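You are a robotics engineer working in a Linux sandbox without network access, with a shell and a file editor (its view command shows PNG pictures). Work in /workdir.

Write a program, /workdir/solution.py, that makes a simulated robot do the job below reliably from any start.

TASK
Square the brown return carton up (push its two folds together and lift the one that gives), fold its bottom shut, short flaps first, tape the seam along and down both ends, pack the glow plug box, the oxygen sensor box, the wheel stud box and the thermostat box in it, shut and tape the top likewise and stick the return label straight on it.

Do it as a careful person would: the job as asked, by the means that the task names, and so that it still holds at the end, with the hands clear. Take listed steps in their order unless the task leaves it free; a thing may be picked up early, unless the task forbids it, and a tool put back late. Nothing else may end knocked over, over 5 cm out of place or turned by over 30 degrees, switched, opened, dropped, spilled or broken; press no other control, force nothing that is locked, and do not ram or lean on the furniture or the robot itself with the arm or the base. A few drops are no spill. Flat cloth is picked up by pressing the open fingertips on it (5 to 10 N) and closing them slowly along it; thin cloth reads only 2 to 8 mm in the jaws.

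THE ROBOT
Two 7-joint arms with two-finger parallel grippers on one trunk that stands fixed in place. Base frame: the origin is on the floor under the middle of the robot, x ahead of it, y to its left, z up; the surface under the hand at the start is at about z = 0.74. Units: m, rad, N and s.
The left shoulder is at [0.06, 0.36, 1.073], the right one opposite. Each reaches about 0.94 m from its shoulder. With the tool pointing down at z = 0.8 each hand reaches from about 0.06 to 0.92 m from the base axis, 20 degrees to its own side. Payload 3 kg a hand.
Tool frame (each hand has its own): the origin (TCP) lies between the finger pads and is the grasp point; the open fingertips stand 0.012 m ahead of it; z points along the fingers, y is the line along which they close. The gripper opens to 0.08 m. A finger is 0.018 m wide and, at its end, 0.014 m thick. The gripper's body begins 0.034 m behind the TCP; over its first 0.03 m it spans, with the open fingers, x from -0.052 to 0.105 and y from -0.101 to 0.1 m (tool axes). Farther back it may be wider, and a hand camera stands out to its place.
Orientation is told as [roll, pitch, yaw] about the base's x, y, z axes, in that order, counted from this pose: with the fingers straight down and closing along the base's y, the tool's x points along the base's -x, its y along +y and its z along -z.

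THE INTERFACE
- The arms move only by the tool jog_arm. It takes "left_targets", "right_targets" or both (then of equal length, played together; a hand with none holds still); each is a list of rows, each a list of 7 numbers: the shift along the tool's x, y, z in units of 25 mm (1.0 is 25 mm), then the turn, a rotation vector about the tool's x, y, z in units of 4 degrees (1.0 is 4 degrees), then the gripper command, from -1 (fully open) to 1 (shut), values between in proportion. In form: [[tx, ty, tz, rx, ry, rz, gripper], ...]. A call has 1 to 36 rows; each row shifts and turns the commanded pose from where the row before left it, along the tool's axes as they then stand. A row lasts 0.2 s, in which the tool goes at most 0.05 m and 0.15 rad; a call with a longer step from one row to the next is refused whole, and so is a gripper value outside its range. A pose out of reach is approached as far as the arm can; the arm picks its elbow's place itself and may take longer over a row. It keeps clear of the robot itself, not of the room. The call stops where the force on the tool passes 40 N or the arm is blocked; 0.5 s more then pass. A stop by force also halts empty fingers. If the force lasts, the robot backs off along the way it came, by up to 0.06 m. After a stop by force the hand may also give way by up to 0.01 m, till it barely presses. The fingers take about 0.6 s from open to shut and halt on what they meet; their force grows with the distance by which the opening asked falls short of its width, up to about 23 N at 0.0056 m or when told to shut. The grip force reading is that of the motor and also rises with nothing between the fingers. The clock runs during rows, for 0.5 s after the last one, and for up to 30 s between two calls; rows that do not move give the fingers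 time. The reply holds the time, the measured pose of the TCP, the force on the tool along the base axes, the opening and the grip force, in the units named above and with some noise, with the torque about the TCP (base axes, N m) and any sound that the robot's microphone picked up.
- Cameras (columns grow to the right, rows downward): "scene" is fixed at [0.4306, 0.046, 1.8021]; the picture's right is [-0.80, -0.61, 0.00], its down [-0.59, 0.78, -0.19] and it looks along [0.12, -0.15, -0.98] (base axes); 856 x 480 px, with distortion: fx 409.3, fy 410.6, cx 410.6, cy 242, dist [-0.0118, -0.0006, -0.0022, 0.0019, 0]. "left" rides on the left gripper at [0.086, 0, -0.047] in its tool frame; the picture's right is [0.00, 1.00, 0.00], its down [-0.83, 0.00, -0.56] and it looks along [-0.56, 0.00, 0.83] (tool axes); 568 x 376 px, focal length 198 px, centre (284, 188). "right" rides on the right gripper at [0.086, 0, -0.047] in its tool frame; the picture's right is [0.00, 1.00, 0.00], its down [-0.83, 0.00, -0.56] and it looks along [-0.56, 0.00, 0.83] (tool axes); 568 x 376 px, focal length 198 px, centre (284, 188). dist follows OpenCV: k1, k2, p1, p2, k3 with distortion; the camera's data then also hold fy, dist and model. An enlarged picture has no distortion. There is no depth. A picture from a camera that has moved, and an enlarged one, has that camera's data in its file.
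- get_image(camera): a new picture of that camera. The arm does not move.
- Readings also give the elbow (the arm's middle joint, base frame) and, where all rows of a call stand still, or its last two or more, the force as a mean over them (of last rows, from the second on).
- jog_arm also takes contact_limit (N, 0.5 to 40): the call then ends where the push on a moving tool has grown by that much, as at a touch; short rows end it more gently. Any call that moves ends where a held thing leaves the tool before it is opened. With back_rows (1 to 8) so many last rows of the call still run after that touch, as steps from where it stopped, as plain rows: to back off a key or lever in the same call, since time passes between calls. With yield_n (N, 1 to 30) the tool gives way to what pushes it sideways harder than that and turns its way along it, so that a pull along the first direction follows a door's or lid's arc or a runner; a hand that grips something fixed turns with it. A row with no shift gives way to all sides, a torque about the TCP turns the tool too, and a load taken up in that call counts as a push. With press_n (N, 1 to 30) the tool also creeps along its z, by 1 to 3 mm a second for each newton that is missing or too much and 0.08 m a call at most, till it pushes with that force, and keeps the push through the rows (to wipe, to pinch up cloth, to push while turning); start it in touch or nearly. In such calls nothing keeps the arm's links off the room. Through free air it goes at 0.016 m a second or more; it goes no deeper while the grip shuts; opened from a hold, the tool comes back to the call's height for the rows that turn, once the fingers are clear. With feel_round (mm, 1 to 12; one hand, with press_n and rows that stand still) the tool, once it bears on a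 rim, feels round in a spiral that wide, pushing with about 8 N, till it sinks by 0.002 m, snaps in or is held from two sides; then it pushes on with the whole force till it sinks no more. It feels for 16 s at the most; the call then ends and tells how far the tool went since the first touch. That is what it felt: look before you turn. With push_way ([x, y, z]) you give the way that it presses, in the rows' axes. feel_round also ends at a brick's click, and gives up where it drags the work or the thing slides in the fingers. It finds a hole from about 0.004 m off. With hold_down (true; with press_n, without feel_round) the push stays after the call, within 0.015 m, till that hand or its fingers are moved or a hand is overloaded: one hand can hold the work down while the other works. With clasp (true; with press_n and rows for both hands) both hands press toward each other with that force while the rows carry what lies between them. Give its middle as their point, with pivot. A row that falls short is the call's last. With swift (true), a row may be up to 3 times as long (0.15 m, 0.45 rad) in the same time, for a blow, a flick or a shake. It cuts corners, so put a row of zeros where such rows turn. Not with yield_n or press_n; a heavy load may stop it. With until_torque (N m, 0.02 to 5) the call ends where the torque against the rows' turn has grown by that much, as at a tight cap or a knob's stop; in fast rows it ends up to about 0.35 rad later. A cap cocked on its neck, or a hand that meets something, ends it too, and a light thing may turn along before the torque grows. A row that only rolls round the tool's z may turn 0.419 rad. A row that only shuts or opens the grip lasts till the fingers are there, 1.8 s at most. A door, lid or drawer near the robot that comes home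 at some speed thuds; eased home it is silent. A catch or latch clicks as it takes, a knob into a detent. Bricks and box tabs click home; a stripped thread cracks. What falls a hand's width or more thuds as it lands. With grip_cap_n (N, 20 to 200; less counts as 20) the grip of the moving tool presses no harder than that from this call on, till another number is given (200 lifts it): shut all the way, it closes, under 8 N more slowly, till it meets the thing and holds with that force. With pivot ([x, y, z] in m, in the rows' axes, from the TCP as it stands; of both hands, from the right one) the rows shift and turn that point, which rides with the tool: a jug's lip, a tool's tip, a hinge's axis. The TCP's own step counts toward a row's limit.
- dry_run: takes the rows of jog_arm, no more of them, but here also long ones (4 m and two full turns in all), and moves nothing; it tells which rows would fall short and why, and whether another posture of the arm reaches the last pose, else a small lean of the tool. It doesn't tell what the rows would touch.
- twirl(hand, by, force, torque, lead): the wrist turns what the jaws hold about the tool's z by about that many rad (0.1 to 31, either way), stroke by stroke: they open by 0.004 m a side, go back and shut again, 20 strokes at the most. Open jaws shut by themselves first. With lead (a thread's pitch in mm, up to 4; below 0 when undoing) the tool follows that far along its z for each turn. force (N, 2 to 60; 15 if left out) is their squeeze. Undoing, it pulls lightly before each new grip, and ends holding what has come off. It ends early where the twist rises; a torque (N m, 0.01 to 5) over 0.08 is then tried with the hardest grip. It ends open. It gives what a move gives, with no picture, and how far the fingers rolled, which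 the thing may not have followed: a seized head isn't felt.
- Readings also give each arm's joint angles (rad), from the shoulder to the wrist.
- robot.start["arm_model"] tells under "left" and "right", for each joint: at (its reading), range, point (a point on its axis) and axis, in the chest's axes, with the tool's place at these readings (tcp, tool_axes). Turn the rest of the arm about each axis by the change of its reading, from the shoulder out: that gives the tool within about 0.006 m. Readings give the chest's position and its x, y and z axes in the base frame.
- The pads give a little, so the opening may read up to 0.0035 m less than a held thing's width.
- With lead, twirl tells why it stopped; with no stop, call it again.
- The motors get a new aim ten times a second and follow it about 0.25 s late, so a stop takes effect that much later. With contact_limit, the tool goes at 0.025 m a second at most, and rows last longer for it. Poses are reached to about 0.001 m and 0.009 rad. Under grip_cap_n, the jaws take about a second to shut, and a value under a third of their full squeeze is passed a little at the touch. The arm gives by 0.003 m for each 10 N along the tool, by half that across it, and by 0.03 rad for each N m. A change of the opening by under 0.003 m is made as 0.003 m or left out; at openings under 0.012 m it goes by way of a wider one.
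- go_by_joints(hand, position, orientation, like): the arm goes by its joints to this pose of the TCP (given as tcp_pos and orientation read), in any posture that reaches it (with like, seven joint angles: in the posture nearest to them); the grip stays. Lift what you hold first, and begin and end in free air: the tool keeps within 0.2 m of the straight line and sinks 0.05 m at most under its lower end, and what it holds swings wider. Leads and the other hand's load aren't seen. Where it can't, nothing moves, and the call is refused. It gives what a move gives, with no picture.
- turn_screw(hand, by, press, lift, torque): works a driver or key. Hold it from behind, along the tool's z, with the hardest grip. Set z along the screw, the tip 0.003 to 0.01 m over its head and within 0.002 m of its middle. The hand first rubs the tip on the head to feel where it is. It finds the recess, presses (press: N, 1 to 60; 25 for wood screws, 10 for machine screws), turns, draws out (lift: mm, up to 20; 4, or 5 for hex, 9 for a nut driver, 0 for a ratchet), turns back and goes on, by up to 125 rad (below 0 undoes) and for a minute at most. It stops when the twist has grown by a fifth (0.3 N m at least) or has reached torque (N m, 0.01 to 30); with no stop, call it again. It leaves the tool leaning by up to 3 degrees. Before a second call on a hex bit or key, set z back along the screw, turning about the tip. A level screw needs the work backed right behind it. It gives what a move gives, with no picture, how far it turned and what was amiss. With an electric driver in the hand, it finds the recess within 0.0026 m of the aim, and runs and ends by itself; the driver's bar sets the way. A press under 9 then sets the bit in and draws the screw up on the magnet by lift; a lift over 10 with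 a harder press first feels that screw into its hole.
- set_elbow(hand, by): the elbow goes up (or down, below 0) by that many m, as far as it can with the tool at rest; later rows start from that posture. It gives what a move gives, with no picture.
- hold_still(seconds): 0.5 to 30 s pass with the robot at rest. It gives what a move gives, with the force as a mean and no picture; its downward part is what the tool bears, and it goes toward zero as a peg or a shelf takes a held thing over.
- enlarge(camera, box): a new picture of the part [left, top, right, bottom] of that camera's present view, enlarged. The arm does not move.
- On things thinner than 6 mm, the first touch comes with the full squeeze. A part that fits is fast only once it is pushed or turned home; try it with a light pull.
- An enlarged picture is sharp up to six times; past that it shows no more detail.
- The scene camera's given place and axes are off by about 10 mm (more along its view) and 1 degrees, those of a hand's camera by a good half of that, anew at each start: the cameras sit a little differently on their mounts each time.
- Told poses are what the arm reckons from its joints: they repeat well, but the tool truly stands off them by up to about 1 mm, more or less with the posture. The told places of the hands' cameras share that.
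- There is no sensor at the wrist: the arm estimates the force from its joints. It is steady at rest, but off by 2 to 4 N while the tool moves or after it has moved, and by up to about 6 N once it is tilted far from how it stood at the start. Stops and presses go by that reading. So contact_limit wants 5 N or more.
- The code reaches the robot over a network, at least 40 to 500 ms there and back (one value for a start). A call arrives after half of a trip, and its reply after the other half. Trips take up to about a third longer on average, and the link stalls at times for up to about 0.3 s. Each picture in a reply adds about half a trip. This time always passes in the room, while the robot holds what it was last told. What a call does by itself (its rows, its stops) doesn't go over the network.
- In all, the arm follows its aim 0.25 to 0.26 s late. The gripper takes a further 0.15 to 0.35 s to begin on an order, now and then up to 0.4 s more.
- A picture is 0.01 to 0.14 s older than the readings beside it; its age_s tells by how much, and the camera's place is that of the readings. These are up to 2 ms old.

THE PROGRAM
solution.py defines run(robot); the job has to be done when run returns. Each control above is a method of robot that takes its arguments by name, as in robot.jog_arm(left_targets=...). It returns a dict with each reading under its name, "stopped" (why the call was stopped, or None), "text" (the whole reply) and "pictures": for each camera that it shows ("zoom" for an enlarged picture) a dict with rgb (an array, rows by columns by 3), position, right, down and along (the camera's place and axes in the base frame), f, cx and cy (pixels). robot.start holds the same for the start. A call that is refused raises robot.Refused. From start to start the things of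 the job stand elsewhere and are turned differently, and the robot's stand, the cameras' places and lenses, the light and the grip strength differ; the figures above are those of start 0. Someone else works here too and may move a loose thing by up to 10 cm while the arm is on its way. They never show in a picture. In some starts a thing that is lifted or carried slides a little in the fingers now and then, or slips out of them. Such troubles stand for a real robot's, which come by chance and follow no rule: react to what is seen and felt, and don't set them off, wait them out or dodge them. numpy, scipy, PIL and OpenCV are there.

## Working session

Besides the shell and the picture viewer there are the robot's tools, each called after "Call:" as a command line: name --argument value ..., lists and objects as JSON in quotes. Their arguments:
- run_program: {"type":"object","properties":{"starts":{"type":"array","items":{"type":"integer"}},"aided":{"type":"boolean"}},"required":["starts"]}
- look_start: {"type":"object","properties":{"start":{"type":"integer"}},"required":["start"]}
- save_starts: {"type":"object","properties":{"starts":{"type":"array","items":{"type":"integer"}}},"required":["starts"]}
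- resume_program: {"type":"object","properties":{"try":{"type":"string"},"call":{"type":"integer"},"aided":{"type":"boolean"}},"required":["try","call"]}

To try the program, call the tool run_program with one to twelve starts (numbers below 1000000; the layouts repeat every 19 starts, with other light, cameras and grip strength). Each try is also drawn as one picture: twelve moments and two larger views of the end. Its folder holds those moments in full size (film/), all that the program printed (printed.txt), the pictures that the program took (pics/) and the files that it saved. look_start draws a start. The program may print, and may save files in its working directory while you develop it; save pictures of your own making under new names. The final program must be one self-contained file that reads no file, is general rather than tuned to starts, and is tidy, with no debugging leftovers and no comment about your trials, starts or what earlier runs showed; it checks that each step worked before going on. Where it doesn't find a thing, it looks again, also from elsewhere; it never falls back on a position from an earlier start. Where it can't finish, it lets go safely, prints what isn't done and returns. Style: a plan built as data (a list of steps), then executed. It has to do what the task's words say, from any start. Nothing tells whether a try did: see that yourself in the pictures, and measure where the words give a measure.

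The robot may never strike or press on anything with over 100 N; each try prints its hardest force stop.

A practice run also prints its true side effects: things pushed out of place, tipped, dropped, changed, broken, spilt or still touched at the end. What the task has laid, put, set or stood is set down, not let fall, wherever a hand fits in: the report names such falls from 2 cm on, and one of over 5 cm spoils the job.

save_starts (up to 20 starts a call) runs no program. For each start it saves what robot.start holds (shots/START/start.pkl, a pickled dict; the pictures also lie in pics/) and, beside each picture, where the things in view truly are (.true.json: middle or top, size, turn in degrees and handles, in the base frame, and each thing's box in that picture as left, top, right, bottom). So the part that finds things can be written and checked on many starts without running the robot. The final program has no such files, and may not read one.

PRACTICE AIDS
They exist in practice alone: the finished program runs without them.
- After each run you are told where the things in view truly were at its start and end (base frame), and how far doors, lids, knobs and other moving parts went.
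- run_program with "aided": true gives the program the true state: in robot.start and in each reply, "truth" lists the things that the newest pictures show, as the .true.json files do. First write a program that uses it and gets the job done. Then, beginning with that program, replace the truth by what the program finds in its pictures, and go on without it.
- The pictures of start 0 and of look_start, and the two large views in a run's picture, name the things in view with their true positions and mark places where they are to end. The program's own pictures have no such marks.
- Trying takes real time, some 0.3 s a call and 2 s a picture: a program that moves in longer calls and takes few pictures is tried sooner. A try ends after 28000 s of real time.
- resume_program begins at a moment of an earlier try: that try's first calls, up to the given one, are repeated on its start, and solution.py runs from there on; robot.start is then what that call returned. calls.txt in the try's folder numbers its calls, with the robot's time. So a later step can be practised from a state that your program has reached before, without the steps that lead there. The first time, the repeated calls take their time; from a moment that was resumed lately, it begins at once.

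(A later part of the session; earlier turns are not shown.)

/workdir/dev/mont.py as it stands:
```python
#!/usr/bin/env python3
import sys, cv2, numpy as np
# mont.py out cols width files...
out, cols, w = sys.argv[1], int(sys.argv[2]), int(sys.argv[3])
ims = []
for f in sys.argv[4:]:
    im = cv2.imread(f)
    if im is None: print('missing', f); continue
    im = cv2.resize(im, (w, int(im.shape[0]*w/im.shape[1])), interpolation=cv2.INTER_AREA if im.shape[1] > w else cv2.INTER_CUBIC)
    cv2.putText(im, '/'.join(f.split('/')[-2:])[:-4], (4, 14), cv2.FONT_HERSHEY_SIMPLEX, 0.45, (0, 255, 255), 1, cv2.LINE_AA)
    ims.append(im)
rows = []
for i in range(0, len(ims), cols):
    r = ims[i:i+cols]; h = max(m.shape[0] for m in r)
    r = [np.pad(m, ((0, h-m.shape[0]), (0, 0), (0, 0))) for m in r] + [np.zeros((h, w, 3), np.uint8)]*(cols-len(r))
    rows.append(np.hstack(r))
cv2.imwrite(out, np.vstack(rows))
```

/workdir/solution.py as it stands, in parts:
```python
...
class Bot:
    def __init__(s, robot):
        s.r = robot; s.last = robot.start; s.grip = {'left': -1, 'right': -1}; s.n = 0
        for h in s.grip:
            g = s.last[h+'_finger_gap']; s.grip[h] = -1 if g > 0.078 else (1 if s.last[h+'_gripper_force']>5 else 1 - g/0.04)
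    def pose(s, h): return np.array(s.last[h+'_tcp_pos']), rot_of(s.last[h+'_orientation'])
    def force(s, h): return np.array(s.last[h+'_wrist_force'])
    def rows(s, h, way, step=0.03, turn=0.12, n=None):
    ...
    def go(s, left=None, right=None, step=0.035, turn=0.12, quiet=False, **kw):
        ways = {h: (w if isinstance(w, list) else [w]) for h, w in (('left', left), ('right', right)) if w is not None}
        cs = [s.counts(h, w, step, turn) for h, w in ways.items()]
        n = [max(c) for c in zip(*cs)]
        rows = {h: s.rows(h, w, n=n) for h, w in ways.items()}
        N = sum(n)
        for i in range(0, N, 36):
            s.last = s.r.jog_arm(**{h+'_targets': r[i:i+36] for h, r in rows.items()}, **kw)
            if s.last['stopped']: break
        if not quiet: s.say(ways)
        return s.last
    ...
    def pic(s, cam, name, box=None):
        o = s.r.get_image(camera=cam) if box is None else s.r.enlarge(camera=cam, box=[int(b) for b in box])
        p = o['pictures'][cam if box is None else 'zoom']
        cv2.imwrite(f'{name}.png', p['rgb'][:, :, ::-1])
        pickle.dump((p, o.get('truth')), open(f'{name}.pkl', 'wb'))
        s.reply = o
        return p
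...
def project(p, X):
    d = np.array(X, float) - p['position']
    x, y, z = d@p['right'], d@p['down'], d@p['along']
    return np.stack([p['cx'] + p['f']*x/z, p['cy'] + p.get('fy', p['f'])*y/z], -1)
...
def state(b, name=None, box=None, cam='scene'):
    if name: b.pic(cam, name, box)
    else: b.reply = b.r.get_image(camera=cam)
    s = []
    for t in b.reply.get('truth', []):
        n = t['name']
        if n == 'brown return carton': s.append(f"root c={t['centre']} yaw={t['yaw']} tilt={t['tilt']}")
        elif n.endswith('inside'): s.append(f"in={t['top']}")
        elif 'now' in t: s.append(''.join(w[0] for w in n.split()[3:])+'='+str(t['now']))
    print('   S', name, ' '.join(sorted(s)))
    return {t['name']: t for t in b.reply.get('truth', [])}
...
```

View /workdir/runs/005_start12/film.png

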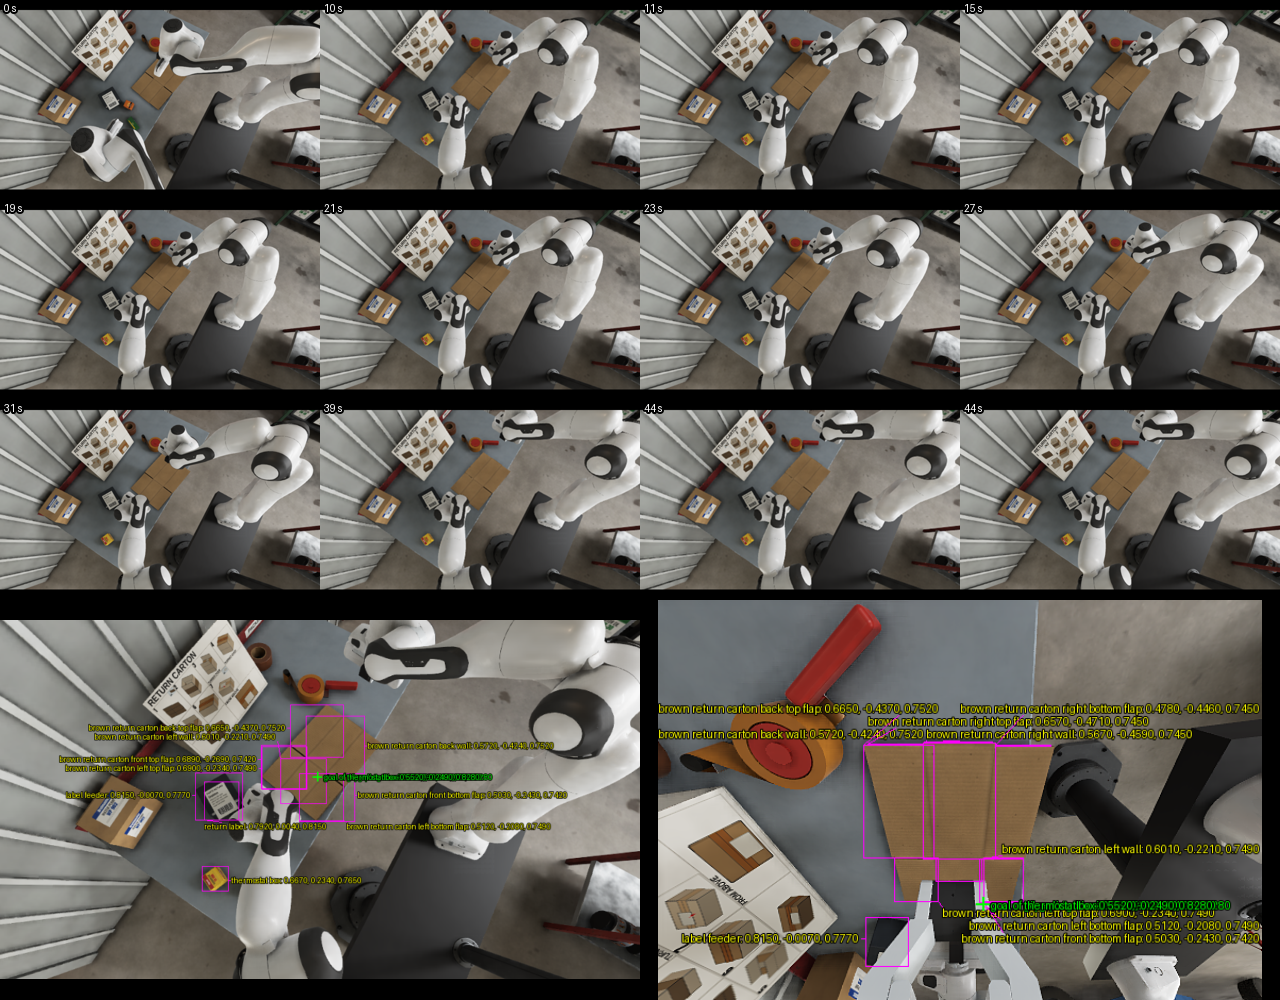

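```bash
cd /workdir/dev; cat > base0.py <<'EOF'
import numpy as np, cv2, pickle
from scipy.spatial.transform import Rotation as Rot, Slerp
R0 = np.diag([-1.0, 1.0, -1.0])
def rot_of(rpy): return Rot.from_euler('xyz', rpy).as_matrix() @ R0
def rpy_of(R): return Rot.from_matrix(R @ R0.T).as_euler('xyz')
def Rz(a): return Rot.from_euler('z', a).as_matrix()
def Ry(a): return Rot.from_euler('y', a).as_matrix()
def Rx(a): return Rot.from_euler('x', a).as_matrix()
D = np.pi/180
def log(*a):
    with open('log.txt', 'a') as f: print(*a, file=f)
def frame(z, y):
    z = np.array(z, float); z /= np.linalg.norm(z)
    y = np.array(y, float); y = y - z*(y@z); y /= np.linalg.norm(y)
    return np.column_stack([np.cross(y, z), y, z])
class Bot:
    def __init__(s, robot):
        s.r = robot; s.last = robot.start; s.grip = {'left': -1, 'right': -1}; s.n = 0; s.cmd = {}
        if 'left_tcp_pos' not in s.last: s.last = robot.hold_still(seconds=0.5); s.n = 1
        for h in s.grip:
            g = s.last[h+'_finger_gap']; s.grip[h] = 1 if s.last[h+'_gripper_force']>5 else (-1 if g > 0.078 else 1 - g/0.04)
            s.cmd[h] = s.pose(h)
    def pose(s, h): return np.array(s.last[h+'_tcp_pos']), rot_of(s.last[h+'_orientation'])
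    def force(s, h): return np.array(s.last[h+'_wrist_force'])
    def rows(s, h, way, n):
        p, R = s.cmd[h]; out = []
        for k, w in enumerate(way):
            q = p if w[0] is None else np.array(w[0], float); Q = R if w[1] is None else w[1]
            if len(w) > 2 and w[2] is not None: s.grip[h] = w[2]
            rv = Rot.from_matrix(R.T @ Q).as_rotvec()
            m = n[k]
            d = (q-p)/m; dR = Rot.from_rotvec(rv/m).as_matrix()
            for i in range(m):
                out.append([*(R.T@d/0.025), *(rv/m/(4*D)), s.grip[h]]); R = R@dR
            p = q
        s.cmd[h] = (p, R)
        return [[float(v) for v in r] for r in out]
    def counts(s, h, way, step, turn):
        p, R = s.cmd[h]; out = []
        for w in way:
            q = p if w[0] is None else np.array(w[0], float); Q = R if w[1] is None else w[1]
            rv = Rot.from_matrix(R.T @ Q).as_rotvec()
            out.append(max(1, int(np.ceil(max(np.linalg.norm(q-p)/step, np.linalg.norm(rv)/turn))))); p, R = q, Q
        return out
    def go(s, left=None, right=None, step=0.035, turn=0.12, quiet=False, tag='', **kw):
        ways = {h: (w if isinstance(w, list) else [w]) for h, w in (('left', left), ('right', right)) if w is not None}
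        cs = [s.counts(h, w, step, turn) for h, w in ways.items()]
        n = [max(c) for c in zip(*cs)]
        rows = {h: s.rows(h, w, n) for h, w in ways.items()}
        N = sum(n); short = False
        for i in range(0, N, 36):
            s.last = s.r.jog_arm(**{h+'_targets': r[i:i+36] for h, r in rows.items()}, **kw); s.n += 1
            short = short or 'out of reach' in s.last['text']
            if s.last['stopped'] or short: break
        if not quiet: s.say(ways, tag)
        if s.last['stopped'] or short or 'press_n' in kw or 'yield_n' in kw:
            for h in ways: s.cmd[h] = s.pose(h)
        return s.last
    def call(s, name, **kw):
        s.last = getattr(s.r, name)(**kw); s.n += 1
        if name == 'go_by_joints': s.cmd[kw['hand']] = s.pose(kw['hand'])
        s.say([kw['hand']] if 'hand' in kw else ('left', 'right'), name)
        return s.last
    def say(s, hands=('left', 'right'), tag=''):
        L = s.last
        for h in hands:
            p, R = s.pose(h); e = (p-s.cmd[h][0])*1000; a = Rot.from_matrix(R@s.cmd[h][1].T).as_rotvec()/D
            log(f"#{s.n} {tag} {h[0]} e={np.round(e,1).tolist()} a={np.linalg.norm(a):.1f} F={L[h+'_wrist_force']} gap={L[h+'_finger_gap']} @@ t={L['t']:.1f} p={L[h+'_tcp_pos']} o={np.round(np.array(L[h+'_orientation'])/D,1).tolist()} T={L[h+'_ft_torque']} gf={L[h+'_gripper_force']} q={np.round(L[h+'_joint angles'],2).tolist()}".replace(', ', ','))
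        extra = [l for l in L['text'].split('\n') if not l.startswith(('t:', 'left_', 'right_', 'chest', 'stops so', 'left joints allow', 'right joints allow'))]
        if extra: log('   !', ' | '.join(extra))
    def pic(s, cam, name=None, box=None):
        o = s.r.get_image(camera=cam) if box is None else s.r.enlarge(camera=cam, box=[int(b) for b in box]); s.n += 1
        p = o['pictures'][cam if box is None else 'zoom']
        if name:
            cv2.imwrite(f'{name}.png', p['rgb'][:, :, ::-1])
            pickle.dump((p, o.get('truth')), open(f'{name}.pkl', 'wb'))
        s.reply = o
        return p
def project(p, X):
    d = np.array(X, float) - p['position']
    x, y, z = d@p['right'], d@p['down'], d@p['along']
    return np.stack([p['cx'] + p['f']*x/z, p['cy'] + p.get('fy', p['f'])*y/z], -1)
CAM_P = np.array([0.086, 0, -0.047]); CAM_A = np.array([-0.5644, 0, 0.8255])
def view_pose(target, look, dist, ydir):
    C = frame(look, ydir); Ct = frame(CAM_A, [0, 1, 0])
    R = C @ Ct.T
    return np.array(target) - C[:, 2]*dist - R@CAM_P, R
def zoom_at(b, cam, name, X, size):
    p = b.robot_pics[cam] if cam == 'scene' and hasattr(b, 'robot_pics') else b.pic(cam)
    if cam == 'scene': b.robot_pics = {'scene': p}
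    u, v = project(p, X); half = p['f']*size/2/((np.array(X)-p['position'])@p['along'])
    H, W = p['rgb'].shape[:2]; k = W/H
    return b.pic(cam, name, [max(0, u-half*k), max(0, v-half), min(W, u+half*k), min(H, v+half)])
def state(b, name=None, at=None, size=0.5, cam='scene', gun=False):
    if at is not None: zoom_at(b, cam, name, at, size)
    else: b.pic(cam, name)
    s = []
    for t in b.reply.get('truth', []):
        n = t['name']
        if n == 'brown return carton': s.append(f"root={t['centre']} yaw={t['yaw']} tilt={t['tilt']}")
        elif 'now' in t: s.append(''.join(w[0] for w in n.split()[3:])+'=%g' % t['now'])
        elif 'gun' in n and gun: s.append(f"zgun={t['centre']} {t['yaw']} {t['tilt']} h={t.get('handles')}")
    log(f'#{b.n}   S', name, ' '.join(sorted(s)).replace(', ', ','))
    return {t['name']: t for t in b.reply.get('truth', [])}
class Fr:
    def __init__(s, o, a): s.o = np.array([o[0], o[1], 0.74]); s.a = a; s.R = Rz(a)
    def p(s, x, y, z): return s.o + s.R @ np.array([x, y, z])
    def r(s, roll=0, pitch=0, yaw=0): return s.R @ rot_of(np.array([roll, pitch, yaw])*D)
    def tip(s, x, y, z, R, g=None): return (s.p(x, y, z) - R[:, 2]*0.012, R, g)
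def things(o): return {t['name']: t for t in o['truth']}
EOF
cat > L <<'EOF'
#!/bin/bash
# show the newest run's log (short form); L -v for long
d=$(ls -d /workdir/runs/*/ | tail -1)
if [ "$1" = "-v" ]; then cat $d/log.txt; else sed 's/ @@.*//' $d/log.txt; fi
EOF
cat > M <<'EOF'
#!/bin/bash
# montage of the newest run: M cols width names...
d=$(ls -d /workdir/runs/*/ | tail -1); c=$1; w=$2; shift 2; cd $d
fs=""; for n in "$@"; do fs="$fs $n.png"; done
/workdir/dev/mont.py /workdir/view/a.png $c $w $fs
EOF
chmod +x L M
cat > e1.py <<'EOF'
def run(robot):
    b = Bot(robot)
    T = things(robot.start)
    c = T['brown return carton']
    F = Fr(c['centre'], (c['yaw']+90)*D)
    RL = F.r(0, 0, -90); RR = F.r(0, 0, 90)
    b.go(left=F.tip(0, 0.16, 0.2, RL, 1), right=F.tip(0, -0.32, 0.2, RR, 1))
    b.go(left=F.tip(0, 0.14, 0.03, RL), right=F.tip(0, -0.315, 0.03, RR))
    b.go(left=F.tip(0, 0.135, 0.002, RL), right=F.tip(0, -0.308, 0.002, RR), step=0.01)
    for k in range(5):
        b.go(left=F.tip(0, 0.131-0.001*k, 0.002, RL), right=F.tip(0, -0.302+0.002*k, 0.002, RR), step=0.002)
        state(b)
    for th in (5, 10, 15, 20, 30, 45, 60, 75, 90):
        t = th*D
        h = 0.002 if th < 30 else 0.002
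        b.go(left=F.tip(0, 0.127, h, RL), right=F.tip(0, -0.12-0.17*np.cos(t)-0.005, 0.17*np.sin(t)-0.012+0.002, RR), step=0.008, tag=str(th))
        state(b, f's{th}', F.p(0, -0.05, 0.05), 0.6)
    b.go(right=F.tip(0, -0.3, 0.25, RR), step=0.008)
    state(b, 'e0', F.p(0, -0.05, 0.05), 0.6)
    robot.hold_still(seconds=5)
    state(b, 'e1')
EOF
cat base0.py e1.py > ../solution.py
```

```text
(no output)
```

Call:
run_program --starts '[12]' --aided true

```text
start 12: the program ran to its end; ended at 38 s after 36 calls; force stops 1, the hardest at 43 N; side effects: none; picture: runs/006_start12/film.png
truly, at the start (base frame, m): brown return carton middle [0.596, -0.26, 0.742], turned -98.0 degrees; glow plug box middle [0.579, 0.056, 0.754], turned -21.0 degrees; brown return carton inside top [0.552, -0.253, 0.828], turned -98.0 degrees; oxygen sensor box middle [0.533, 0.187, 0.762], turned 28.0 degrees; wheel stud box middle [0.679, -0.04, 0.76], turned 98.0 degrees; thermostat box middle [0.667, 0.234, 0.765], turned -20.0 degrees; return label middle [0.792, 0.004, 0.815], turned -116.0 degrees; brown return carton left wall middle [0.601, -0.225, 0.749], turned to 2.0 degrees (shut 90.0, open 0.0); brown return carton left bottom flap middle [0.512, -0.212, 0.749], turned to 0.0 degrees (shut 90.0, open 0.0); brown return carton front bottom flap middle [0.503, -0.246, 0.742], turned to 0.0 degrees (shut 90.0, open 0.0); brown return carton back wall middle [0.571, -0.428, 0.752], turned to 178.0 degrees (shut 90.0, open 0.0); brown return carton back bottom flap middle [0.479, -0.414, 0.752], turned to 0.0 degrees (shut 90.0, open 0.0); brown return carton left top flap middle [0.69, -0.238, 0.749], turned to 0.0 degrees (shut 90.0,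 open 0.0); brown return carton front top flap middle [0.689, -0.274, 0.742], turned to 0.0 degrees (shut 90.0, open 0.0); brown return carton back top flap middle [0.664, -0.442, 0.752], turned to 0.0 degrees (shut 90.0, open 0.0); label feeder middle [0.815, -0.007, 0.777], turned -116.0 degrees
truly, at the end (base frame, m): brown return carton middle [0.597, -0.263, 0.742], turned -98.0 degrees; glow plug box middle [0.579, 0.056, 0.754], turned -21.0 degrees; brown return carton inside top [0.553, -0.257, 0.828], turned -98.0 degrees; oxygen sensor box middle [0.533, 0.187, 0.762], turned 28.0 degrees; wheel stud box middle [0.679, -0.04, 0.76], turned 98.0 degrees; thermostat box middle [0.667, 0.234, 0.765], turned -20.0 degrees; return label middle [0.792, 0.004, 0.815], turned -116.0 degrees; brown return carton left wall middle [0.602, -0.228, 0.749], turned to 2.0 degrees (shut 90.0, open 0.0); brown return carton left bottom flap middle [0.512, -0.216, 0.748], turned to 0.3 degrees (shut 90.0, open 0.0); brown return carton left top flap middle [0.691, -0.24, 0.748], turned to 0.3 degrees (shut 90.0, open 0.0); brown return carton front bottom flap middle [0.504, -0.251, 0.742], turned to 0.0 degrees (shut 90.0, open 0.0); brown return carton front top flap middle [0.69, -0.275, 0.742], turned to 0.0 degrees (shut 90.0, open 0.0); label feeder middle [0.815, -0.007, 0.777], turned -116.0 degrees; brown return carton back wall middle [0.575, -0.431, 0.752], turned to 178.0 degrees (shut 90.0, open 0.0); brown return carton right top flap middle [0.659, -0.478, 0.745], turned to -0.0 degrees (shut 90.0, open 0.0); brown return carton back bottom flap middle [0.482, -0.419, 0.751], turned to 0.4 degrees (shut 90.0, open 0.0)
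truly, parts that move: brown return carton left wall turns from 90 (shut) to 0 (open) degrees: 2 at the start, 2 to 2.1 on the way, 2 at the end; brown return carton left bottom flap turns from 90 (shut) to 0 (open) degrees: 0 at the start, 0 to 0.3 on the way, 0.3 at the end; brown return carton front bottom flap turns from 90 (shut) to 0 (open) degrees: 0 at the start, 0 to 0 on the way, 0 at the end; brown return carton back wall turns from 90 (shut) to 0 (open) degrees: 178 at the start, 177.9 to 178 on the way, 178 at the end; brown return carton back bottom flap turns from 90 (shut) to 0 (open) degrees: 0 at the start, 0 to 0.4 on the way, 0.4 at the end; brown return carton left top flap turns from 90 (shut) to 0 (open) degrees: 0 at the start, 0 to 0.3 on the way, 0.3 at the end; brown return carton front top flap turns from 90 (shut) to 0 (open) degrees: 0 at the start, 0 to 0 on the way, 0 at the end; brown return carton back top flap turns from 90 (shut) to 0 (open) degrees: 0 at the start, 0 to 0.3 on the way, 0.3 at the end
```

```bash
cd /workdir/dev; ./L | sed 's/[bflr][bt]f=-\?0 //g'; ./M 3 560 s20 s45 s60 s75 s90 e0
```

```text
#1  l e=[0.1,-0.3,-0.5] a=0.1 F=[0.4,0.6,0.3] gap=0.0
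#1  r e=[-0.4,0.2,-0.5] a=0.3 F=[-0.9,0.1,-1.6] gap=0.0
#2  l e=[0.2,-0.9,0.0] a=0.1 F=[0.3,-0.4,-1.3] gap=0.0
#2  r e=[-0.5,0.0,0.1] a=0.2 F=[0.7,-1.2,0.2] gap=0.0
#3  l e=[0.6,-0.7,-0.5] a=0.2 F=[-0.3,-0.8,0.6] gap=0.0
#3  r e=[-0.7,0.2,0.2] a=0.3 F=[-0.8,1.4,-1.5] gap=0.0
#4  l e=[0.6,-0.8,-0.3] a=0.1 F=[0.2,0.6,-0.8] gap=0.0
#4  r e=[-0.6,0.2,-0.6] a=0.3 F=[-0.3,0.4,-1.7] gap=0.0
#5   S None bw=178 lw=2 root=[0.596,-0.26,0.742] yaw=-98.0 tilt=0
#6  l e=[0.4,-0.9,-0.1] a=0.1 F=[0.6,0.7,-1.3] gap=0.0
#6  r e=[-0.7,-0.1,-0.4] a=0.3 F=[-1.9,-0.5,0.8] gap=0.0
#7   S None bw=178 lw=2 root=[0.596,-0.261,0.742] yaw=-98.0 tilt=0
#8  l e=[1.0,0.6,-0.2] a=0.3 F=[1.0,3.4,-1.0] gap=0.0
#8  r e=[-0.7,-1.4,-0.3] a=0.2 F=[-2.5,-4.8,1.1] gap=0.0
#9   S None bw=178 lw=2 root=[0.596,-0.26,0.742] yaw=-98.0 tilt=0
#10  l e=[1.7,1.9,-0.4] a=0.3 F=[1.1,6.3,-0.2] gap=0.0
#10  r e=[-1.2,-2.7,-0.1] a=0.3 F=[-2.4,-7.9,0.5] gap=0.0
#11   S None bw=178 lw=2 root=[0.597,-0.26,0.742] yaw=-98.0 tilt=0
#12  l e=[2.4,3.5,-0.4] a=0.4 F=[0.9,9.3,0.1] gap=0.0
#12  r e=[-1.5,-4.3,-0.1] a=0.4 F=[-2.9,-11.4,0.4] gap=0.0
#13   S None bw=178 lw=2 root=[0.597,-0.259,0.742] yaw=-99.0 tilt=0
#14 5 l e=[2.5,3.6,-0.4] a=0.5 F=[1.0,9.3,0.1] gap=0.0
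#14 5 r e=[-1.4,-3.4,-0.8] a=0.4 F=[-2.0,-8.3,-0.9] gap=0.0
#16   S s5 bw=178 lw=2 root=[0.597,-0.259,0.742] yaw=-99.0 tilt=0
#17 10 l e=[2.8,4.4,-0.1] a=0.5 F=[1.5,10.5,0.0] gap=0.0
#17 10 r e=[-1.3,-4.4,-0.2] a=0.4 F=[-1.7,-12.6,0.2] gap=0.0
#18   S s10 bw=178 lw=2 root=[0.598,-0.258,0.746] yaw=-98.0 tilt=2
#19 15 l e=[3.0,4.9,-0.2] a=0.6 F=[1.6,11.2,-0.1] gap=0.0
#19 15 r e=[-1.5,-5.8,0.1] a=0.5 F=[-2.8,-13.3,-0.5] gap=0.0
#20   S s15 bw=178 lw=2 root=[0.598,-0.258,0.75] yaw=-99.0 tilt=4
#21 20 l e=[3.5,6.1,-0.5] a=0.6 F=[2.6,12.9,1.0] gap=0.0
#21 20 r e=[-2.1,-7.2,0.5] a=0.7 F=[-3.0,-17.1,0.4] gap=0.0
#22   S s20 bw=178 lw=2 root=[0.598,-0.256,0.755] yaw=-99.0 tilt=6
#23 30 l e=[5.3,10.3,-0.5] a=0.9 F=[1.8,21.3,2.6] gap=0.0
#23 30 r e=[-1.8,-11.2,2.1] a=1.0 F=[-5.0,-26.1,1.5] gap=0.0
#24   S s30 bw=177.9 lw=2.1 root=[0.6,-0.251,0.763] yaw=-99.0 tilt=10
#25 45 l e=[6.7,14.3,-0.5] a=1.2 F=[-0.4,0.2,-0.5] gap=0.0
#25 45 r e=[-5.0,-27.1,-9.4] a=1.4 F=[-1.6,0.5,-0.2] gap=0.0
   ! stopped in row 5 (right hand): the force on the tool passed its limit at 43 N (the readings are from after the stop); the commanded pose is now the measured one
#26   S s45 bbf=0.4 btf=0.3 bw=178 lbf=0.3 ltf=0.3 lw=2 root=[0.601,-0.25,0.742] yaw=-99.0 tilt=0
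#27 60 l e=[0.1,0.4,0.1] a=0.1 F=[0.2,0.8,-0.4] gap=0.0
#27 60 r e=[0.6,-1.2,0.9] a=0.3 F=[-1.9,-1.2,-0.2] gap=0.0
#28   S s60 bbf=0.4 btf=0.3 bw=178 lbf=0.3 ltf=0.3 lw=2 root=[0.597,-0.263,0.742] yaw=-98.0 tilt=0
#29 75 l e=[0.2,0.4,0.1] a=0.1 F=[0.3,0.2,-0.4] gap=0.0
#29 75 r e=[0.3,-1.2,0.4] a=0.4 F=[-0.9,-0.2,0.2] gap=0.0
#30   S s75 bbf=0.4 btf=0.3 bw=178 lbf=0.3 ltf=0.3 lw=2 root=[0.597,-0.263,0.742] yaw=-98.0 tilt=0
#31 90 l e=[0.1,0.4,0.3] a=0.1 F=[0.0,0.0,-0.3] gap=0.0
#31 90 r e=[0.7,-1.9,0.3] a=0.4 F=[-2.1,0.0,-0.9] gap=0.0
#32   S s90 bbf=0.4 btf=0.3 bw=178 lbf=0.3 ltf=0.3 lw=2 root=[0.597,-0.263,0.742] yaw=-98.0 tilt=0
#33  r e=[0.6,-2.0,0.1] a=0.4 F=[-2.5,-0.2,0.2] gap=0.0
#34   S e0 bbf=0.4 btf=0.3 bw=178 lbf=0.3 ltf=0.3 lw=2 root=[0.597,-0.263,0.742] yaw=-98.0 tilt=0
#35   S e1 bbf=0.4 btf=0.3 bw=178 lbf=0.3 ltf=0.3 lw=2 root=[0.597,-0.263,0.742] yaw=-98.0 tilt=0
```

View /workdir/view/a.png

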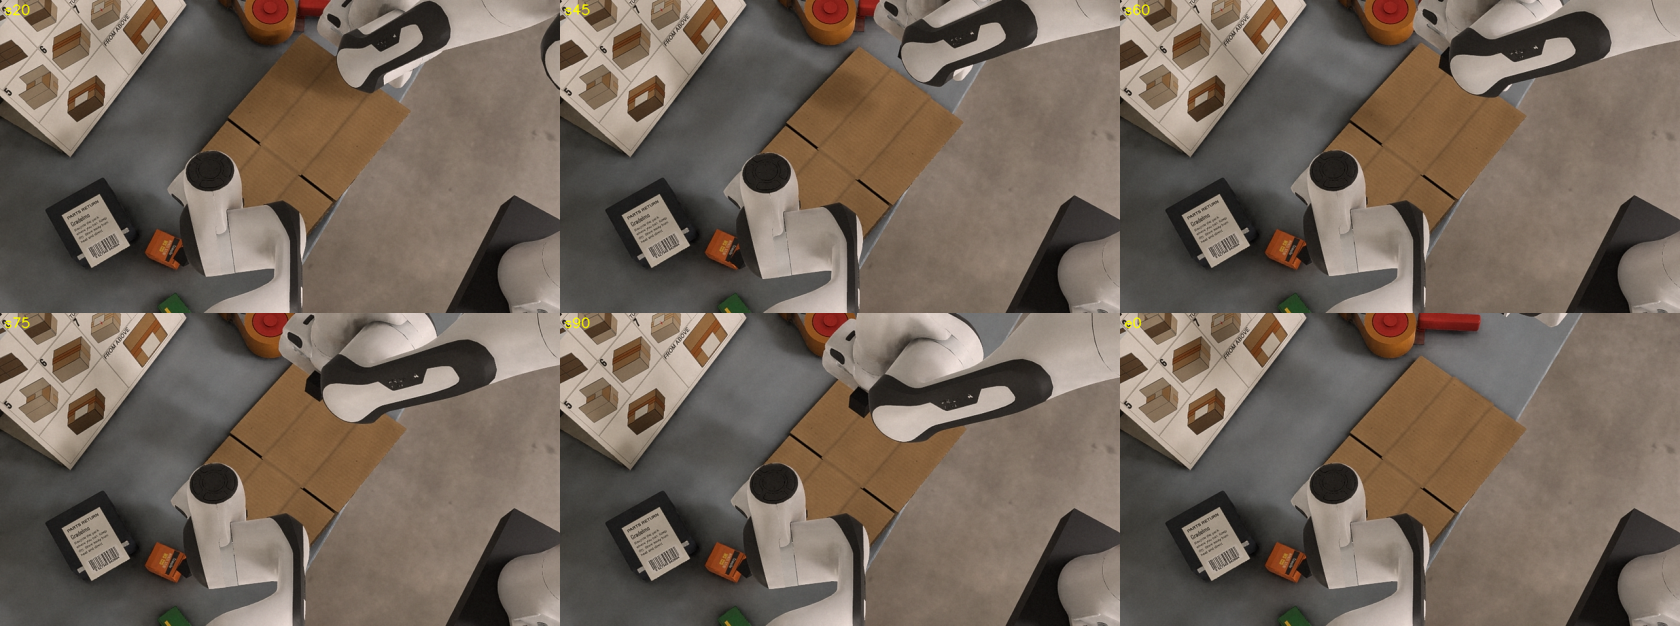

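```bash
cd /workdir/dev; cat > e1.py <<'EOF'
def run(robot):
    b = Bot(robot)
    T = things(robot.start)
    c = T['brown return carton']
    F = Fr(c['centre'], (c['yaw']+90)*D)
    # look at the folds from the front
    b.go(left=F.tip(-0.1, 0.2, 0.25, F.r(0,0,0), 1), right=F.tip(-0.1, -0.3, 0.2, F.r(0,0,0), 1), quiet=True)
    b.go(right=view_pose(F.p(-0.10, -0.29, 0.01), F.R@[0.85, 0.1, -0.3], 0.20, F.R@[0, 1, 0]))
    zoom_at(b, 'right', 'fr', F.p(-0.10, -0.28, 0.01), 0.06)
    zoom_at(b, 'right', 'fm', F.p(-0.13, -0.09, 0.01), 0.08)
    b.go(right=view_pose(F.p(-0.05, -0.29, 0.01), F.R@[0.1, 0.0, -1], 0.12, F.R@[0, 1, 0]))
    zoom_at(b, 'right', 'frt', F.p(-0.05, -0.28, 0.01), 0.05)
    b.go(left=F.tip(0, 0.16, 0.2, F.r(0,0,-90), 1), right=F.tip(0, -0.32, 0.2, F.r(0,0,90), 1), quiet=True)
    def edge(y, z, lean, sgn):
        R = F.r(0, -lean, 90*sgn)
        return (F.p(0, y, z) - R[:, 2]*0.012 + R[:, 0]*0.009, R, 1)
    for (ll, zl, lr, zr) in ((0, 0.002, 0, 0.011), (10, 0.004, 10, 0.0105), (10, 0.004, -10, 0.004), (-10, 0.002, -10, 0.004)):
        log('trial', ll, zl, lr, zr)
        b.go(left=edge(0.13, 0.03, ll, -1), right=edge(-0.30, 0.03, lr, 1), quiet=True)
        b.go(left=edge(0.128, zl, ll, -1), right=edge(-0.298, zr, lr, 1), step=0.01)
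        d = 0.0
        for k in range(12):
            b.go(left=edge(0.12-d, zl, ll, -1), right=edge(-0.29+d, zr+0.0005*k, lr, 1), step=0.003)
            f = abs(b.force('right')[1])
            if f > 15:
                S = state(b)
                if S.get('brown return carton left wall', {}).get('now', 2) > 6: 
                    state(b, 'open', F.p(0, -0.05, 0.05), 0.6); return
            if f > 33: break
            d += min(0.005, (35-f)*0.00045)
        b.go(left=edge(0.128, zl, ll, -1), right=edge(-0.298, zr, lr, 1), step=0.005, quiet=True)
        b.go(left=edge(0.13, 0.03, ll, -1), right=edge(-0.30, 0.03, lr, 1), quiet=True)
EOF
cat base0.py e1.py > ../solution.py
```

```text
(no output)
```

Call:
run_program --starts '[12]' --aided true

```text
start 12: the program ran to its end; ended at 54 s after 57 calls; force stops 0; side effects: none; picture: runs/007_start12/film.png
truly, at the start (base frame, m): brown return carton middle [0.596, -0.26, 0.742], turned -98.0 degrees; glow plug box middle [0.579, 0.056, 0.754], turned -21.0 degrees; brown return carton inside top [0.552, -0.253, 0.828], turned -98.0 degrees; oxygen sensor box middle [0.533, 0.187, 0.762], turned 28.0 degrees; wheel stud box middle [0.679, -0.04, 0.76], turned 98.0 degrees; thermostat box middle [0.667, 0.234, 0.765], turned -20.0 degrees; return label middle [0.792, 0.004, 0.815], turned -116.0 degrees; brown return carton left wall middle [0.601, -0.225, 0.749], turned to 2.0 degrees (shut 90.0, open 0.0); brown return carton left bottom flap middle [0.512, -0.212, 0.749], turned to 0.0 degrees (shut 90.0, open 0.0); brown return carton front bottom flap middle [0.503, -0.246, 0.742], turned to 0.0 degrees (shut 90.0, open 0.0); brown return carton back wall middle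 [0.571, -0.428, 0.752], turned to 178.0 degrees (shut 90.0, open 0.0); brown return carton back bottom flap middle [0.479, -0.414, 0.752], turned to 0.0 degrees (shut 90.0, open 0.0); brown return carton left top flap middle [0.69, -0.238, 0.749], turned to 0.0 degrees (shut 90.0, open 0.0); brown return carton front top flap middle [0.689, -0.274, 0.742], turned to 0.0 degrees (shut 90.0, open 0.0); brown return carton back top flap middle [0.664, -0.442, 0.752], turned to 0.0 degrees (shut 90.0, open 0.0); label feeder middle [0.815, -0.007, 0.777], turned -116.0 degrees
truly, at the end (base frame, m): brown return carton middle [0.595, -0.26, 0.742], turned -98.0 degrees; glow plug box middle [0.579, 0.056, 0.754], turned -21.0 degrees; brown return carton inside top [0.551, -0.254, 0.828], turned -98.0 degrees; oxygen sensor box middle [0.533, 0.187, 0.762], turned 28.0 degrees; wheel stud box middle [0.679, -0.04, 0.76], turned 98.0 degrees; thermostat box middle [0.667, 0.234, 0.765], turned -20.0 degrees; return label middle [0.792, 0.004, 0.815], turned -116.0 degrees; brown return carton left wall middle [0.6, -0.225, 0.749], turned to 2.0 degrees (shut 90.0, open 0.0); brown return carton right wall middle [0.568, -0.463, 0.745], turned to 2.0 degrees (shut 90.0, open 0.0); brown return carton left top flap middle [0.689, -0.237, 0.749], turned to 0.0 degrees (shut 90.0, open 0.0); brown return carton left bottom flap middle [0.511, -0.213, 0.749], turned to 0.0 degrees (shut 90.0, open 0.0); brown return carton back wall middle [0.573, -0.428, 0.752], turned to 178.0 degrees (shut 90.0, open 0.0); brown return carton right bottom flap middle [0.479, -0.451, 0.745], turned to -0.0 degrees (shut 90.0, open 0.0); brown return carton right top flap middle [0.657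, -0.475, 0.745], turned to -0.0 degrees (shut 90.0, open 0.0); brown return carton back bottom flap middle [0.48, -0.416, 0.752], turned to 0.0 degrees (shut 90.0, open 0.0); brown return carton front top flap middle [0.688, -0.272, 0.742], turned to 0.0 degrees (shut 90.0, open 0.0)
truly, parts that move: brown return carton left wall turns from 90 (shut) to 0 (open) degrees: 2 at the start, 2 to 3.4 on the way, 2 at the end; brown return carton left bottom flap turns from 90 (shut) to 0 (open) degrees: 0 at the start, 0 to 0 on the way, 0 at the end; brown return carton front bottom flap turns from 90 (shut) to 0 (open) degrees: 0 at the start, 0 to 0 on the way, 0 at the end; brown return carton back wall turns from 90 (shut) to 0 (open) degrees: 178 at the start, 176.6 to 178 on the way, 178 at the end; brown return carton back bottom flap turns from 90 (shut) to 0 (open) degrees: 0 at the start, 0 to 0 on the way, 0 at the end; brown return carton left top flap turns from 90 (shut) to 0 (open) degrees: 0 at the start, 0 to 0 on the way, 0 at the end; brown return carton front top flap turns from 90 (shut) to 0 (open) degrees: 0 at the start, 0 to 0 on the way, 0 at the end; brown return carton back top flap turns from 90 (shut) to 0 (open) degrees: 0 at the start, 0 to 0 on the way, 0 at the end
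```

```bash
cd /workdir/dev; ./L | sed 's/[bflr][bt]f=-\?0 //g; s/ gap=0.0//' | grep -v ' l e='; ./M 3 560 fr fm frt
```

```text
#2  r e=[0.6,0.2,0.1] a=0.2 F=[-0.6,5.0,-1.7]
#7  r e=[-0.2,-0.5,-0.5] a=0.5 F=[-0.4,0.3,0.3]
trial 0 0.002 0 0.011
#12  r e=[-0.1,0.1,-0.1] a=0.2 F=[-0.6,0.2,-2.0]
#13  r e=[-0.8,-0.7,-0.1] a=0.2 F=[-1.4,-3.7,-1.5]
#14  r e=[-1.5,-5.7,0.2] a=0.6 F=[-2.6,-12.9,-2.6]
#15  r e=[-2.4,-10.1,1.3] a=1.1 F=[-4.1,-23.7,-1.8]
#16   S None bw=177.3 lw=2.7 root=[0.598,-0.261,0.742] yaw=-99.0 tilt=0
#17  r e=[-3.9,-14.7,1.7] a=1.4 F=[-6.0,-31.9,-0.9]
#18   S None bw=177 lw=3.1 root=[0.599,-0.261,0.742] yaw=-99.0 tilt=0
#19  r e=[-3.7,-16.0,1.8] a=1.6 F=[-5.4,-33.1,-0.9]
#20   S None bw=176.7 lw=3.3 root=[0.599,-0.261,0.742] yaw=-99.0 tilt=0
trial 10 0.004 10 0.0105
#24  r e=[-0.3,0.3,-0.3] a=0.1 F=[-2.0,3.0,0.8]
#25  r e=[-0.1,-0.3,-0.7] a=0.1 F=[-1.8,-0.5,-1.3]
#26  r e=[-1.2,-5.4,-0.3] a=0.5 F=[-2.9,-9.7,-2.2]
#27  r e=[-2.8,-9.7,0.5] a=1.0 F=[-4.9,-20.0,-1.9]
#28   S None bw=177.4 lw=2.6 root=[0.598,-0.261,0.742] yaw=-98.0 tilt=0
#29  r e=[-3.5,-14.7,1.2] a=1.4 F=[-5.2,-29.6,-0.6]
#30   S None bw=176.9 lw=3.2 root=[0.599,-0.261,0.742] yaw=-99.0 tilt=0
#31  r e=[-3.8,-17.2,1.8] a=1.7 F=[-5.7,-35.4,-0.2]
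#32   S None bw=176.6 lw=3.4 root=[0.6,-0.262,0.742] yaw=-99.0 tilt=0
trial 10 0.004 -10 0.004
#36  r e=[-0.6,-0.1,-0.2] a=0.2 F=[0.3,-1.3,-0.4]
#37  r e=[-0.7,-1.3,-0.3] a=0.1 F=[-0.7,-2.9,-1.6]
#38  r e=[-2.4,-5.7,-0.6] a=0.2 F=[-2.8,-13.3,-1.9]
#39  r e=[-3.3,-10.2,0.2] a=0.6 F=[-4.5,-22.1,-1.0]
#40   S None bw=177.5 lw=2.5 root=[0.598,-0.26,0.742] yaw=-98.0 tilt=0
#41  r e=[-4.3,-15.0,0.9] a=0.9 F=[-5.3,-33.0,0.3]
#42   S None bw=177.1 lw=2.9 root=[0.599,-0.26,0.742] yaw=-99.0 tilt=0
#43  r e=[-4.6,-15.8,0.4] a=1.1 F=[-5.7,-36.3,0.6]
#44   S None bw=177.1 lw=2.9 root=[0.599,-0.26,0.742] yaw=-99.0 tilt=0
trial -10 0.002 -10 0.004
#48  r e=[-0.4,0.3,-0.5] a=0.2 F=[-0.4,-0.4,0.0]
#49  r e=[-0.7,-1.3,0.4] a=0.2 F=[-0.4,-5.9,0.9]
#50  r e=[-2.2,-6.2,-0.2] a=0.5 F=[-3.0,-17.8,-0.2]
#51   S None bw=178 lw=2 root=[0.597,-0.26,0.742] yaw=-98.0 tilt=0
#52  r e=[-3.8,-10.7,0.7] a=0.8 F=[-4.6,-25.0,-0.2]
#53   S None bw=178 lw=2.1 root=[0.598,-0.26,0.742] yaw=-98.0 tilt=0
#54  r e=[-4.8,-14.9,0.7] a=1.2 F=[-5.5,-34.4,0.4]
#55   S None bw=177.4 lw=2.6 root=[0.599,-0.26,0.742] yaw=-99.0 tilt=0
```

View /workdir/view/a.png

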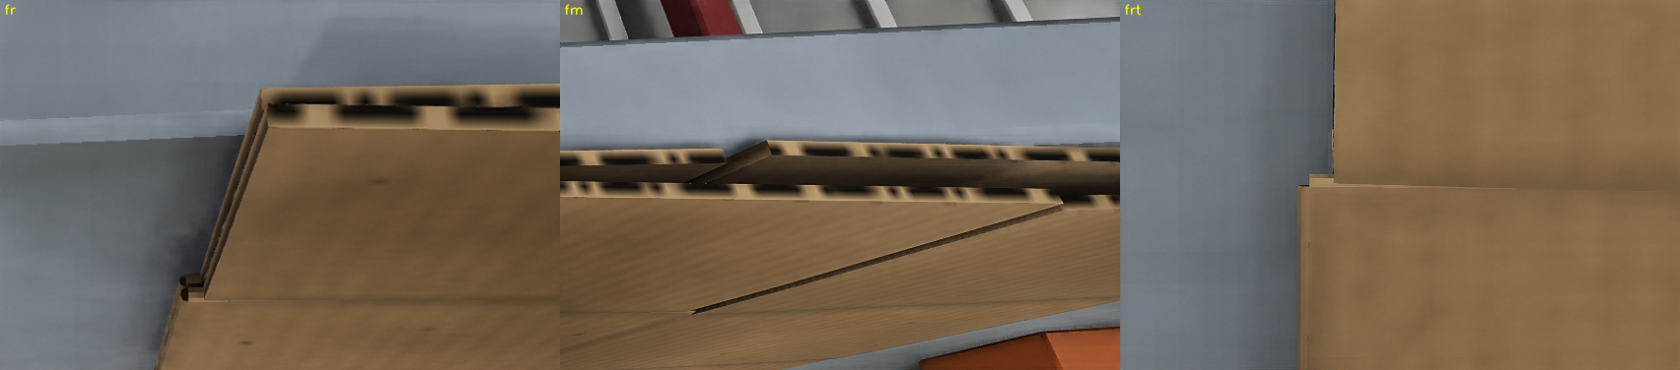

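```bash
cd /workdir/dev; cat >> base0.py <<'EOF'
PROFILE = np.array([(0.009, 0.012), (-0.009, 0.012), (0.0105, -0.034), (-0.0105, -0.034), (0.02, -0.036), (-0.02, -0.036), (-0.056, -0.046), (-0.056, -0.085), (0.098, -0.049), (0.111, -0.071), (0.072, -0.062), (0.045, -0.11), (-0.045, -0.11)])
EOF
cat > e1.py <<'EOF'
def run(robot):
    b = Bot(robot)
    T = things(robot.start)
    c = T['brown return carton']
    F = Fr(c['centre'], (c['yaw']+90)*D)
    b.go(left=F.tip(0, 0.16, 0.2, F.r(0,0,-90), 1), right=F.tip(0, -0.32, 0.2, F.r(0,0,90), 1), quiet=True)
    def edge(y, z, lean, sgn):
        R = F.r(0, -lean, 90*sgn)
        return (F.p(0, y, z) - R[:, 2]*0.012 - R[:, 0]*0.009, R, 1)
    ll, zl, lr, zr = 10, 0.0045, 0, 0.007
    b.go(left=edge(0.13, 0.03, ll, -1), right=edge(-0.30, 0.03, lr, 1), quiet=True)
    b.go(left=edge(0.128, zl, ll, -1), right=edge(-0.298, zr, lr, 1), step=0.01)
    def at(th, pre, low):
        t = th*D
        over = max(0, 0.036 + 0.004 - 0.068/np.tan(t)) if th > 30 else 0
        return dict(left=edge(0.121+over-pre, zl, ll, -1), right=edge(-0.121-0.17*np.cos(t)-0.003*np.sin(t)+pre, 0.004+0.17*np.sin(t)-low, lr, 1))
    for th, pre, low in ((2, 0.014, 0.003), (3, 0.014, 0.003), (4, 0.014, 0.003), (6, 0.012, 0.003), (8, 0.009, 0.003), (12, 0.006, 0.003), (16, 0.005, 0.004), (22, 0.004, 0.005), (30, 0.003, 0.006), (40, 0.002, 0.01), (50, 0.001, 0.015), (60, 0.001, 0.02), (70, 0, 0.025), (80, 0, 0.025), (90, 0, 0.025), (100, 0, 0.025)):
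        b.go(**at(th, pre, low), step=0.004 if th < 10 else 0.008, tag=str(th))
        state(b, f's{th}', F.p(0, -0.05, 0.05), 0.6)
    for th in (90, 80, 70, 60, 50, 40):
        b.go(right=at(th, 0, 0.025)['right'], step=0.008, tag=str(th))
        state(b)
    b.go(right=F.tip(0, -0.33, 0.12, F.r(0,0,90)), step=0.008)
    state(b, 'e0', F.p(0, -0.05, 0.05), 0.6)
    robot.hold_still(seconds=5)
    state(b, 'e1')
EOF
cat base0.py e1.py > ../solution.py
```

```text
(no output)
```

Call:
run_program --starts '[12]' --aided true

```text
start 12: the program ran to its end; ended at 47 s after 52 calls; force stops 0; side effects: pr carton left is still touched; picture: runs/008_start12/film.png
truly, at the start (base frame, m): brown return carton middle [0.596, -0.26, 0.742], turned -98.0 degrees; glow plug box middle [0.579, 0.056, 0.754], turned -21.0 degrees; brown return carton inside top [0.552, -0.253, 0.828], turned -98.0 degrees; oxygen sensor box middle [0.533, 0.187, 0.762], turned 28.0 degrees; wheel stud box middle [0.679, -0.04, 0.76], turned 98.0 degrees; thermostat box middle [0.667, 0.234, 0.765], turned -20.0 degrees; return label middle [0.792, 0.004, 0.815], turned -116.0 degrees; brown return carton left wall middle [0.601, -0.225, 0.749], turned to 2.0 degrees (shut 90.0, open 0.0); brown return carton left bottom flap middle [0.512, -0.212, 0.749], turned to 0.0 degrees (shut 90.0, open 0.0); brown return carton front bottom flap middle [0.503, -0.246, 0.742], turned to 0.0 degrees (shut 90.0, open 0.0); brown return carton back wall middle [0.571, -0.428, 0.752], turned to 178.0 degrees (shut 90.0, open 0.0); brown return carton back bottom flap middle [0.479, -0.414, 0.752], turned to 0.0 degrees (shut 90.0, open 0.0); brown return carton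 left top flap middle [0.69, -0.238, 0.749], turned to 0.0 degrees (shut 90.0, open 0.0); brown return carton front top flap middle [0.689, -0.274, 0.742], turned to 0.0 degrees (shut 90.0, open 0.0); brown return carton back top flap middle [0.664, -0.442, 0.752], turned to 0.0 degrees (shut 90.0, open 0.0); label feeder middle [0.815, -0.007, 0.777], turned -116.0 degrees
truly, at the end (base frame, m): brown return carton middle [0.605, -0.198, 0.742], turned -98.0 degrees; glow plug box middle [0.579, 0.056, 0.754], turned -21.0 degrees; brown return carton inside top [0.561, -0.191, 0.828], turned -98.0 degrees; oxygen sensor box middle [0.533, 0.187, 0.762], turned 28.0 degrees; wheel stud box middle [0.679, -0.04, 0.76], turned 98.0 degrees; thermostat box middle [0.667, 0.234, 0.765], turned -20.0 degrees; return label middle [0.792, 0.004, 0.815], turned -116.0 degrees; brown return carton left wall middle [0.61, -0.163, 0.749], turned to 2.0 degrees (shut 90.0, open 0.0); brown return carton left top flap middle [0.699, -0.176, 0.749], turned to 0.0 degrees (shut 90.0, open 0.0); brown return carton left bottom flap middle [0.521, -0.15, 0.749], turned to 0.0 degrees (shut 90.0, open 0.0); brown return carton front top flap middle [0.698, -0.212, 0.742], turned to 0.0 degrees (shut 90.0, open 0.0); brown return carton front bottom flap middle [0.512, -0.184, 0.742], turned to 0.0 degrees (shut 90.0, open 0.0); label feeder middle [0.815, -0.007, 0.777], turned -116.0 degrees; brown return carton right wall middle [0.575, -0.401, 0.745], turned to 2.0 degrees (shut 90.0, open 0.0); red tape gun middle [0.75, -0.6, 0.769], turned 29.0 degrees; brown return carton right top flap middle [0.664, -0.414, 0.745], turned to -0.0 degrees (shut 90.0, open 0.0)
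truly, parts that move: brown return carton left wall turns from 90 (shut) to 0 (open) degrees: 2 at the start, 2 to 2 on the way, 2 at the end; brown return carton left bottom flap turns from 90 (shut) to 0 (open) degrees: 0 at the start, 0 to 0 on the way, 0 at the end; brown return carton front bottom flap turns from 90 (shut) to 0 (open) degrees: 0 at the start, 0 to 0 on the way, 0 at the end; brown return carton back wall turns from 90 (shut) to 0 (open) degrees: 178 at the start, 178 to 178 on the way, 178 at the end; brown return carton back bottom flap turns from 90 (shut) to 0 (open) degrees: 0 at the start, 0 to 0 on the way, 0 at the end; brown return carton left top flap turns from 90 (shut) to 0 (open) degrees: 0 at the start, 0 to 0 on the way, 0 at the end; brown return carton front top flap turns from 90 (shut) to 0 (open) degrees: 0 at the start, 0 to 0 on the way, 0 at the end; brown return carton back top flap turns from 90 (shut) to 0 (open) degrees: 0 at the start, 0 to 0 on the way, 0 at the end
```

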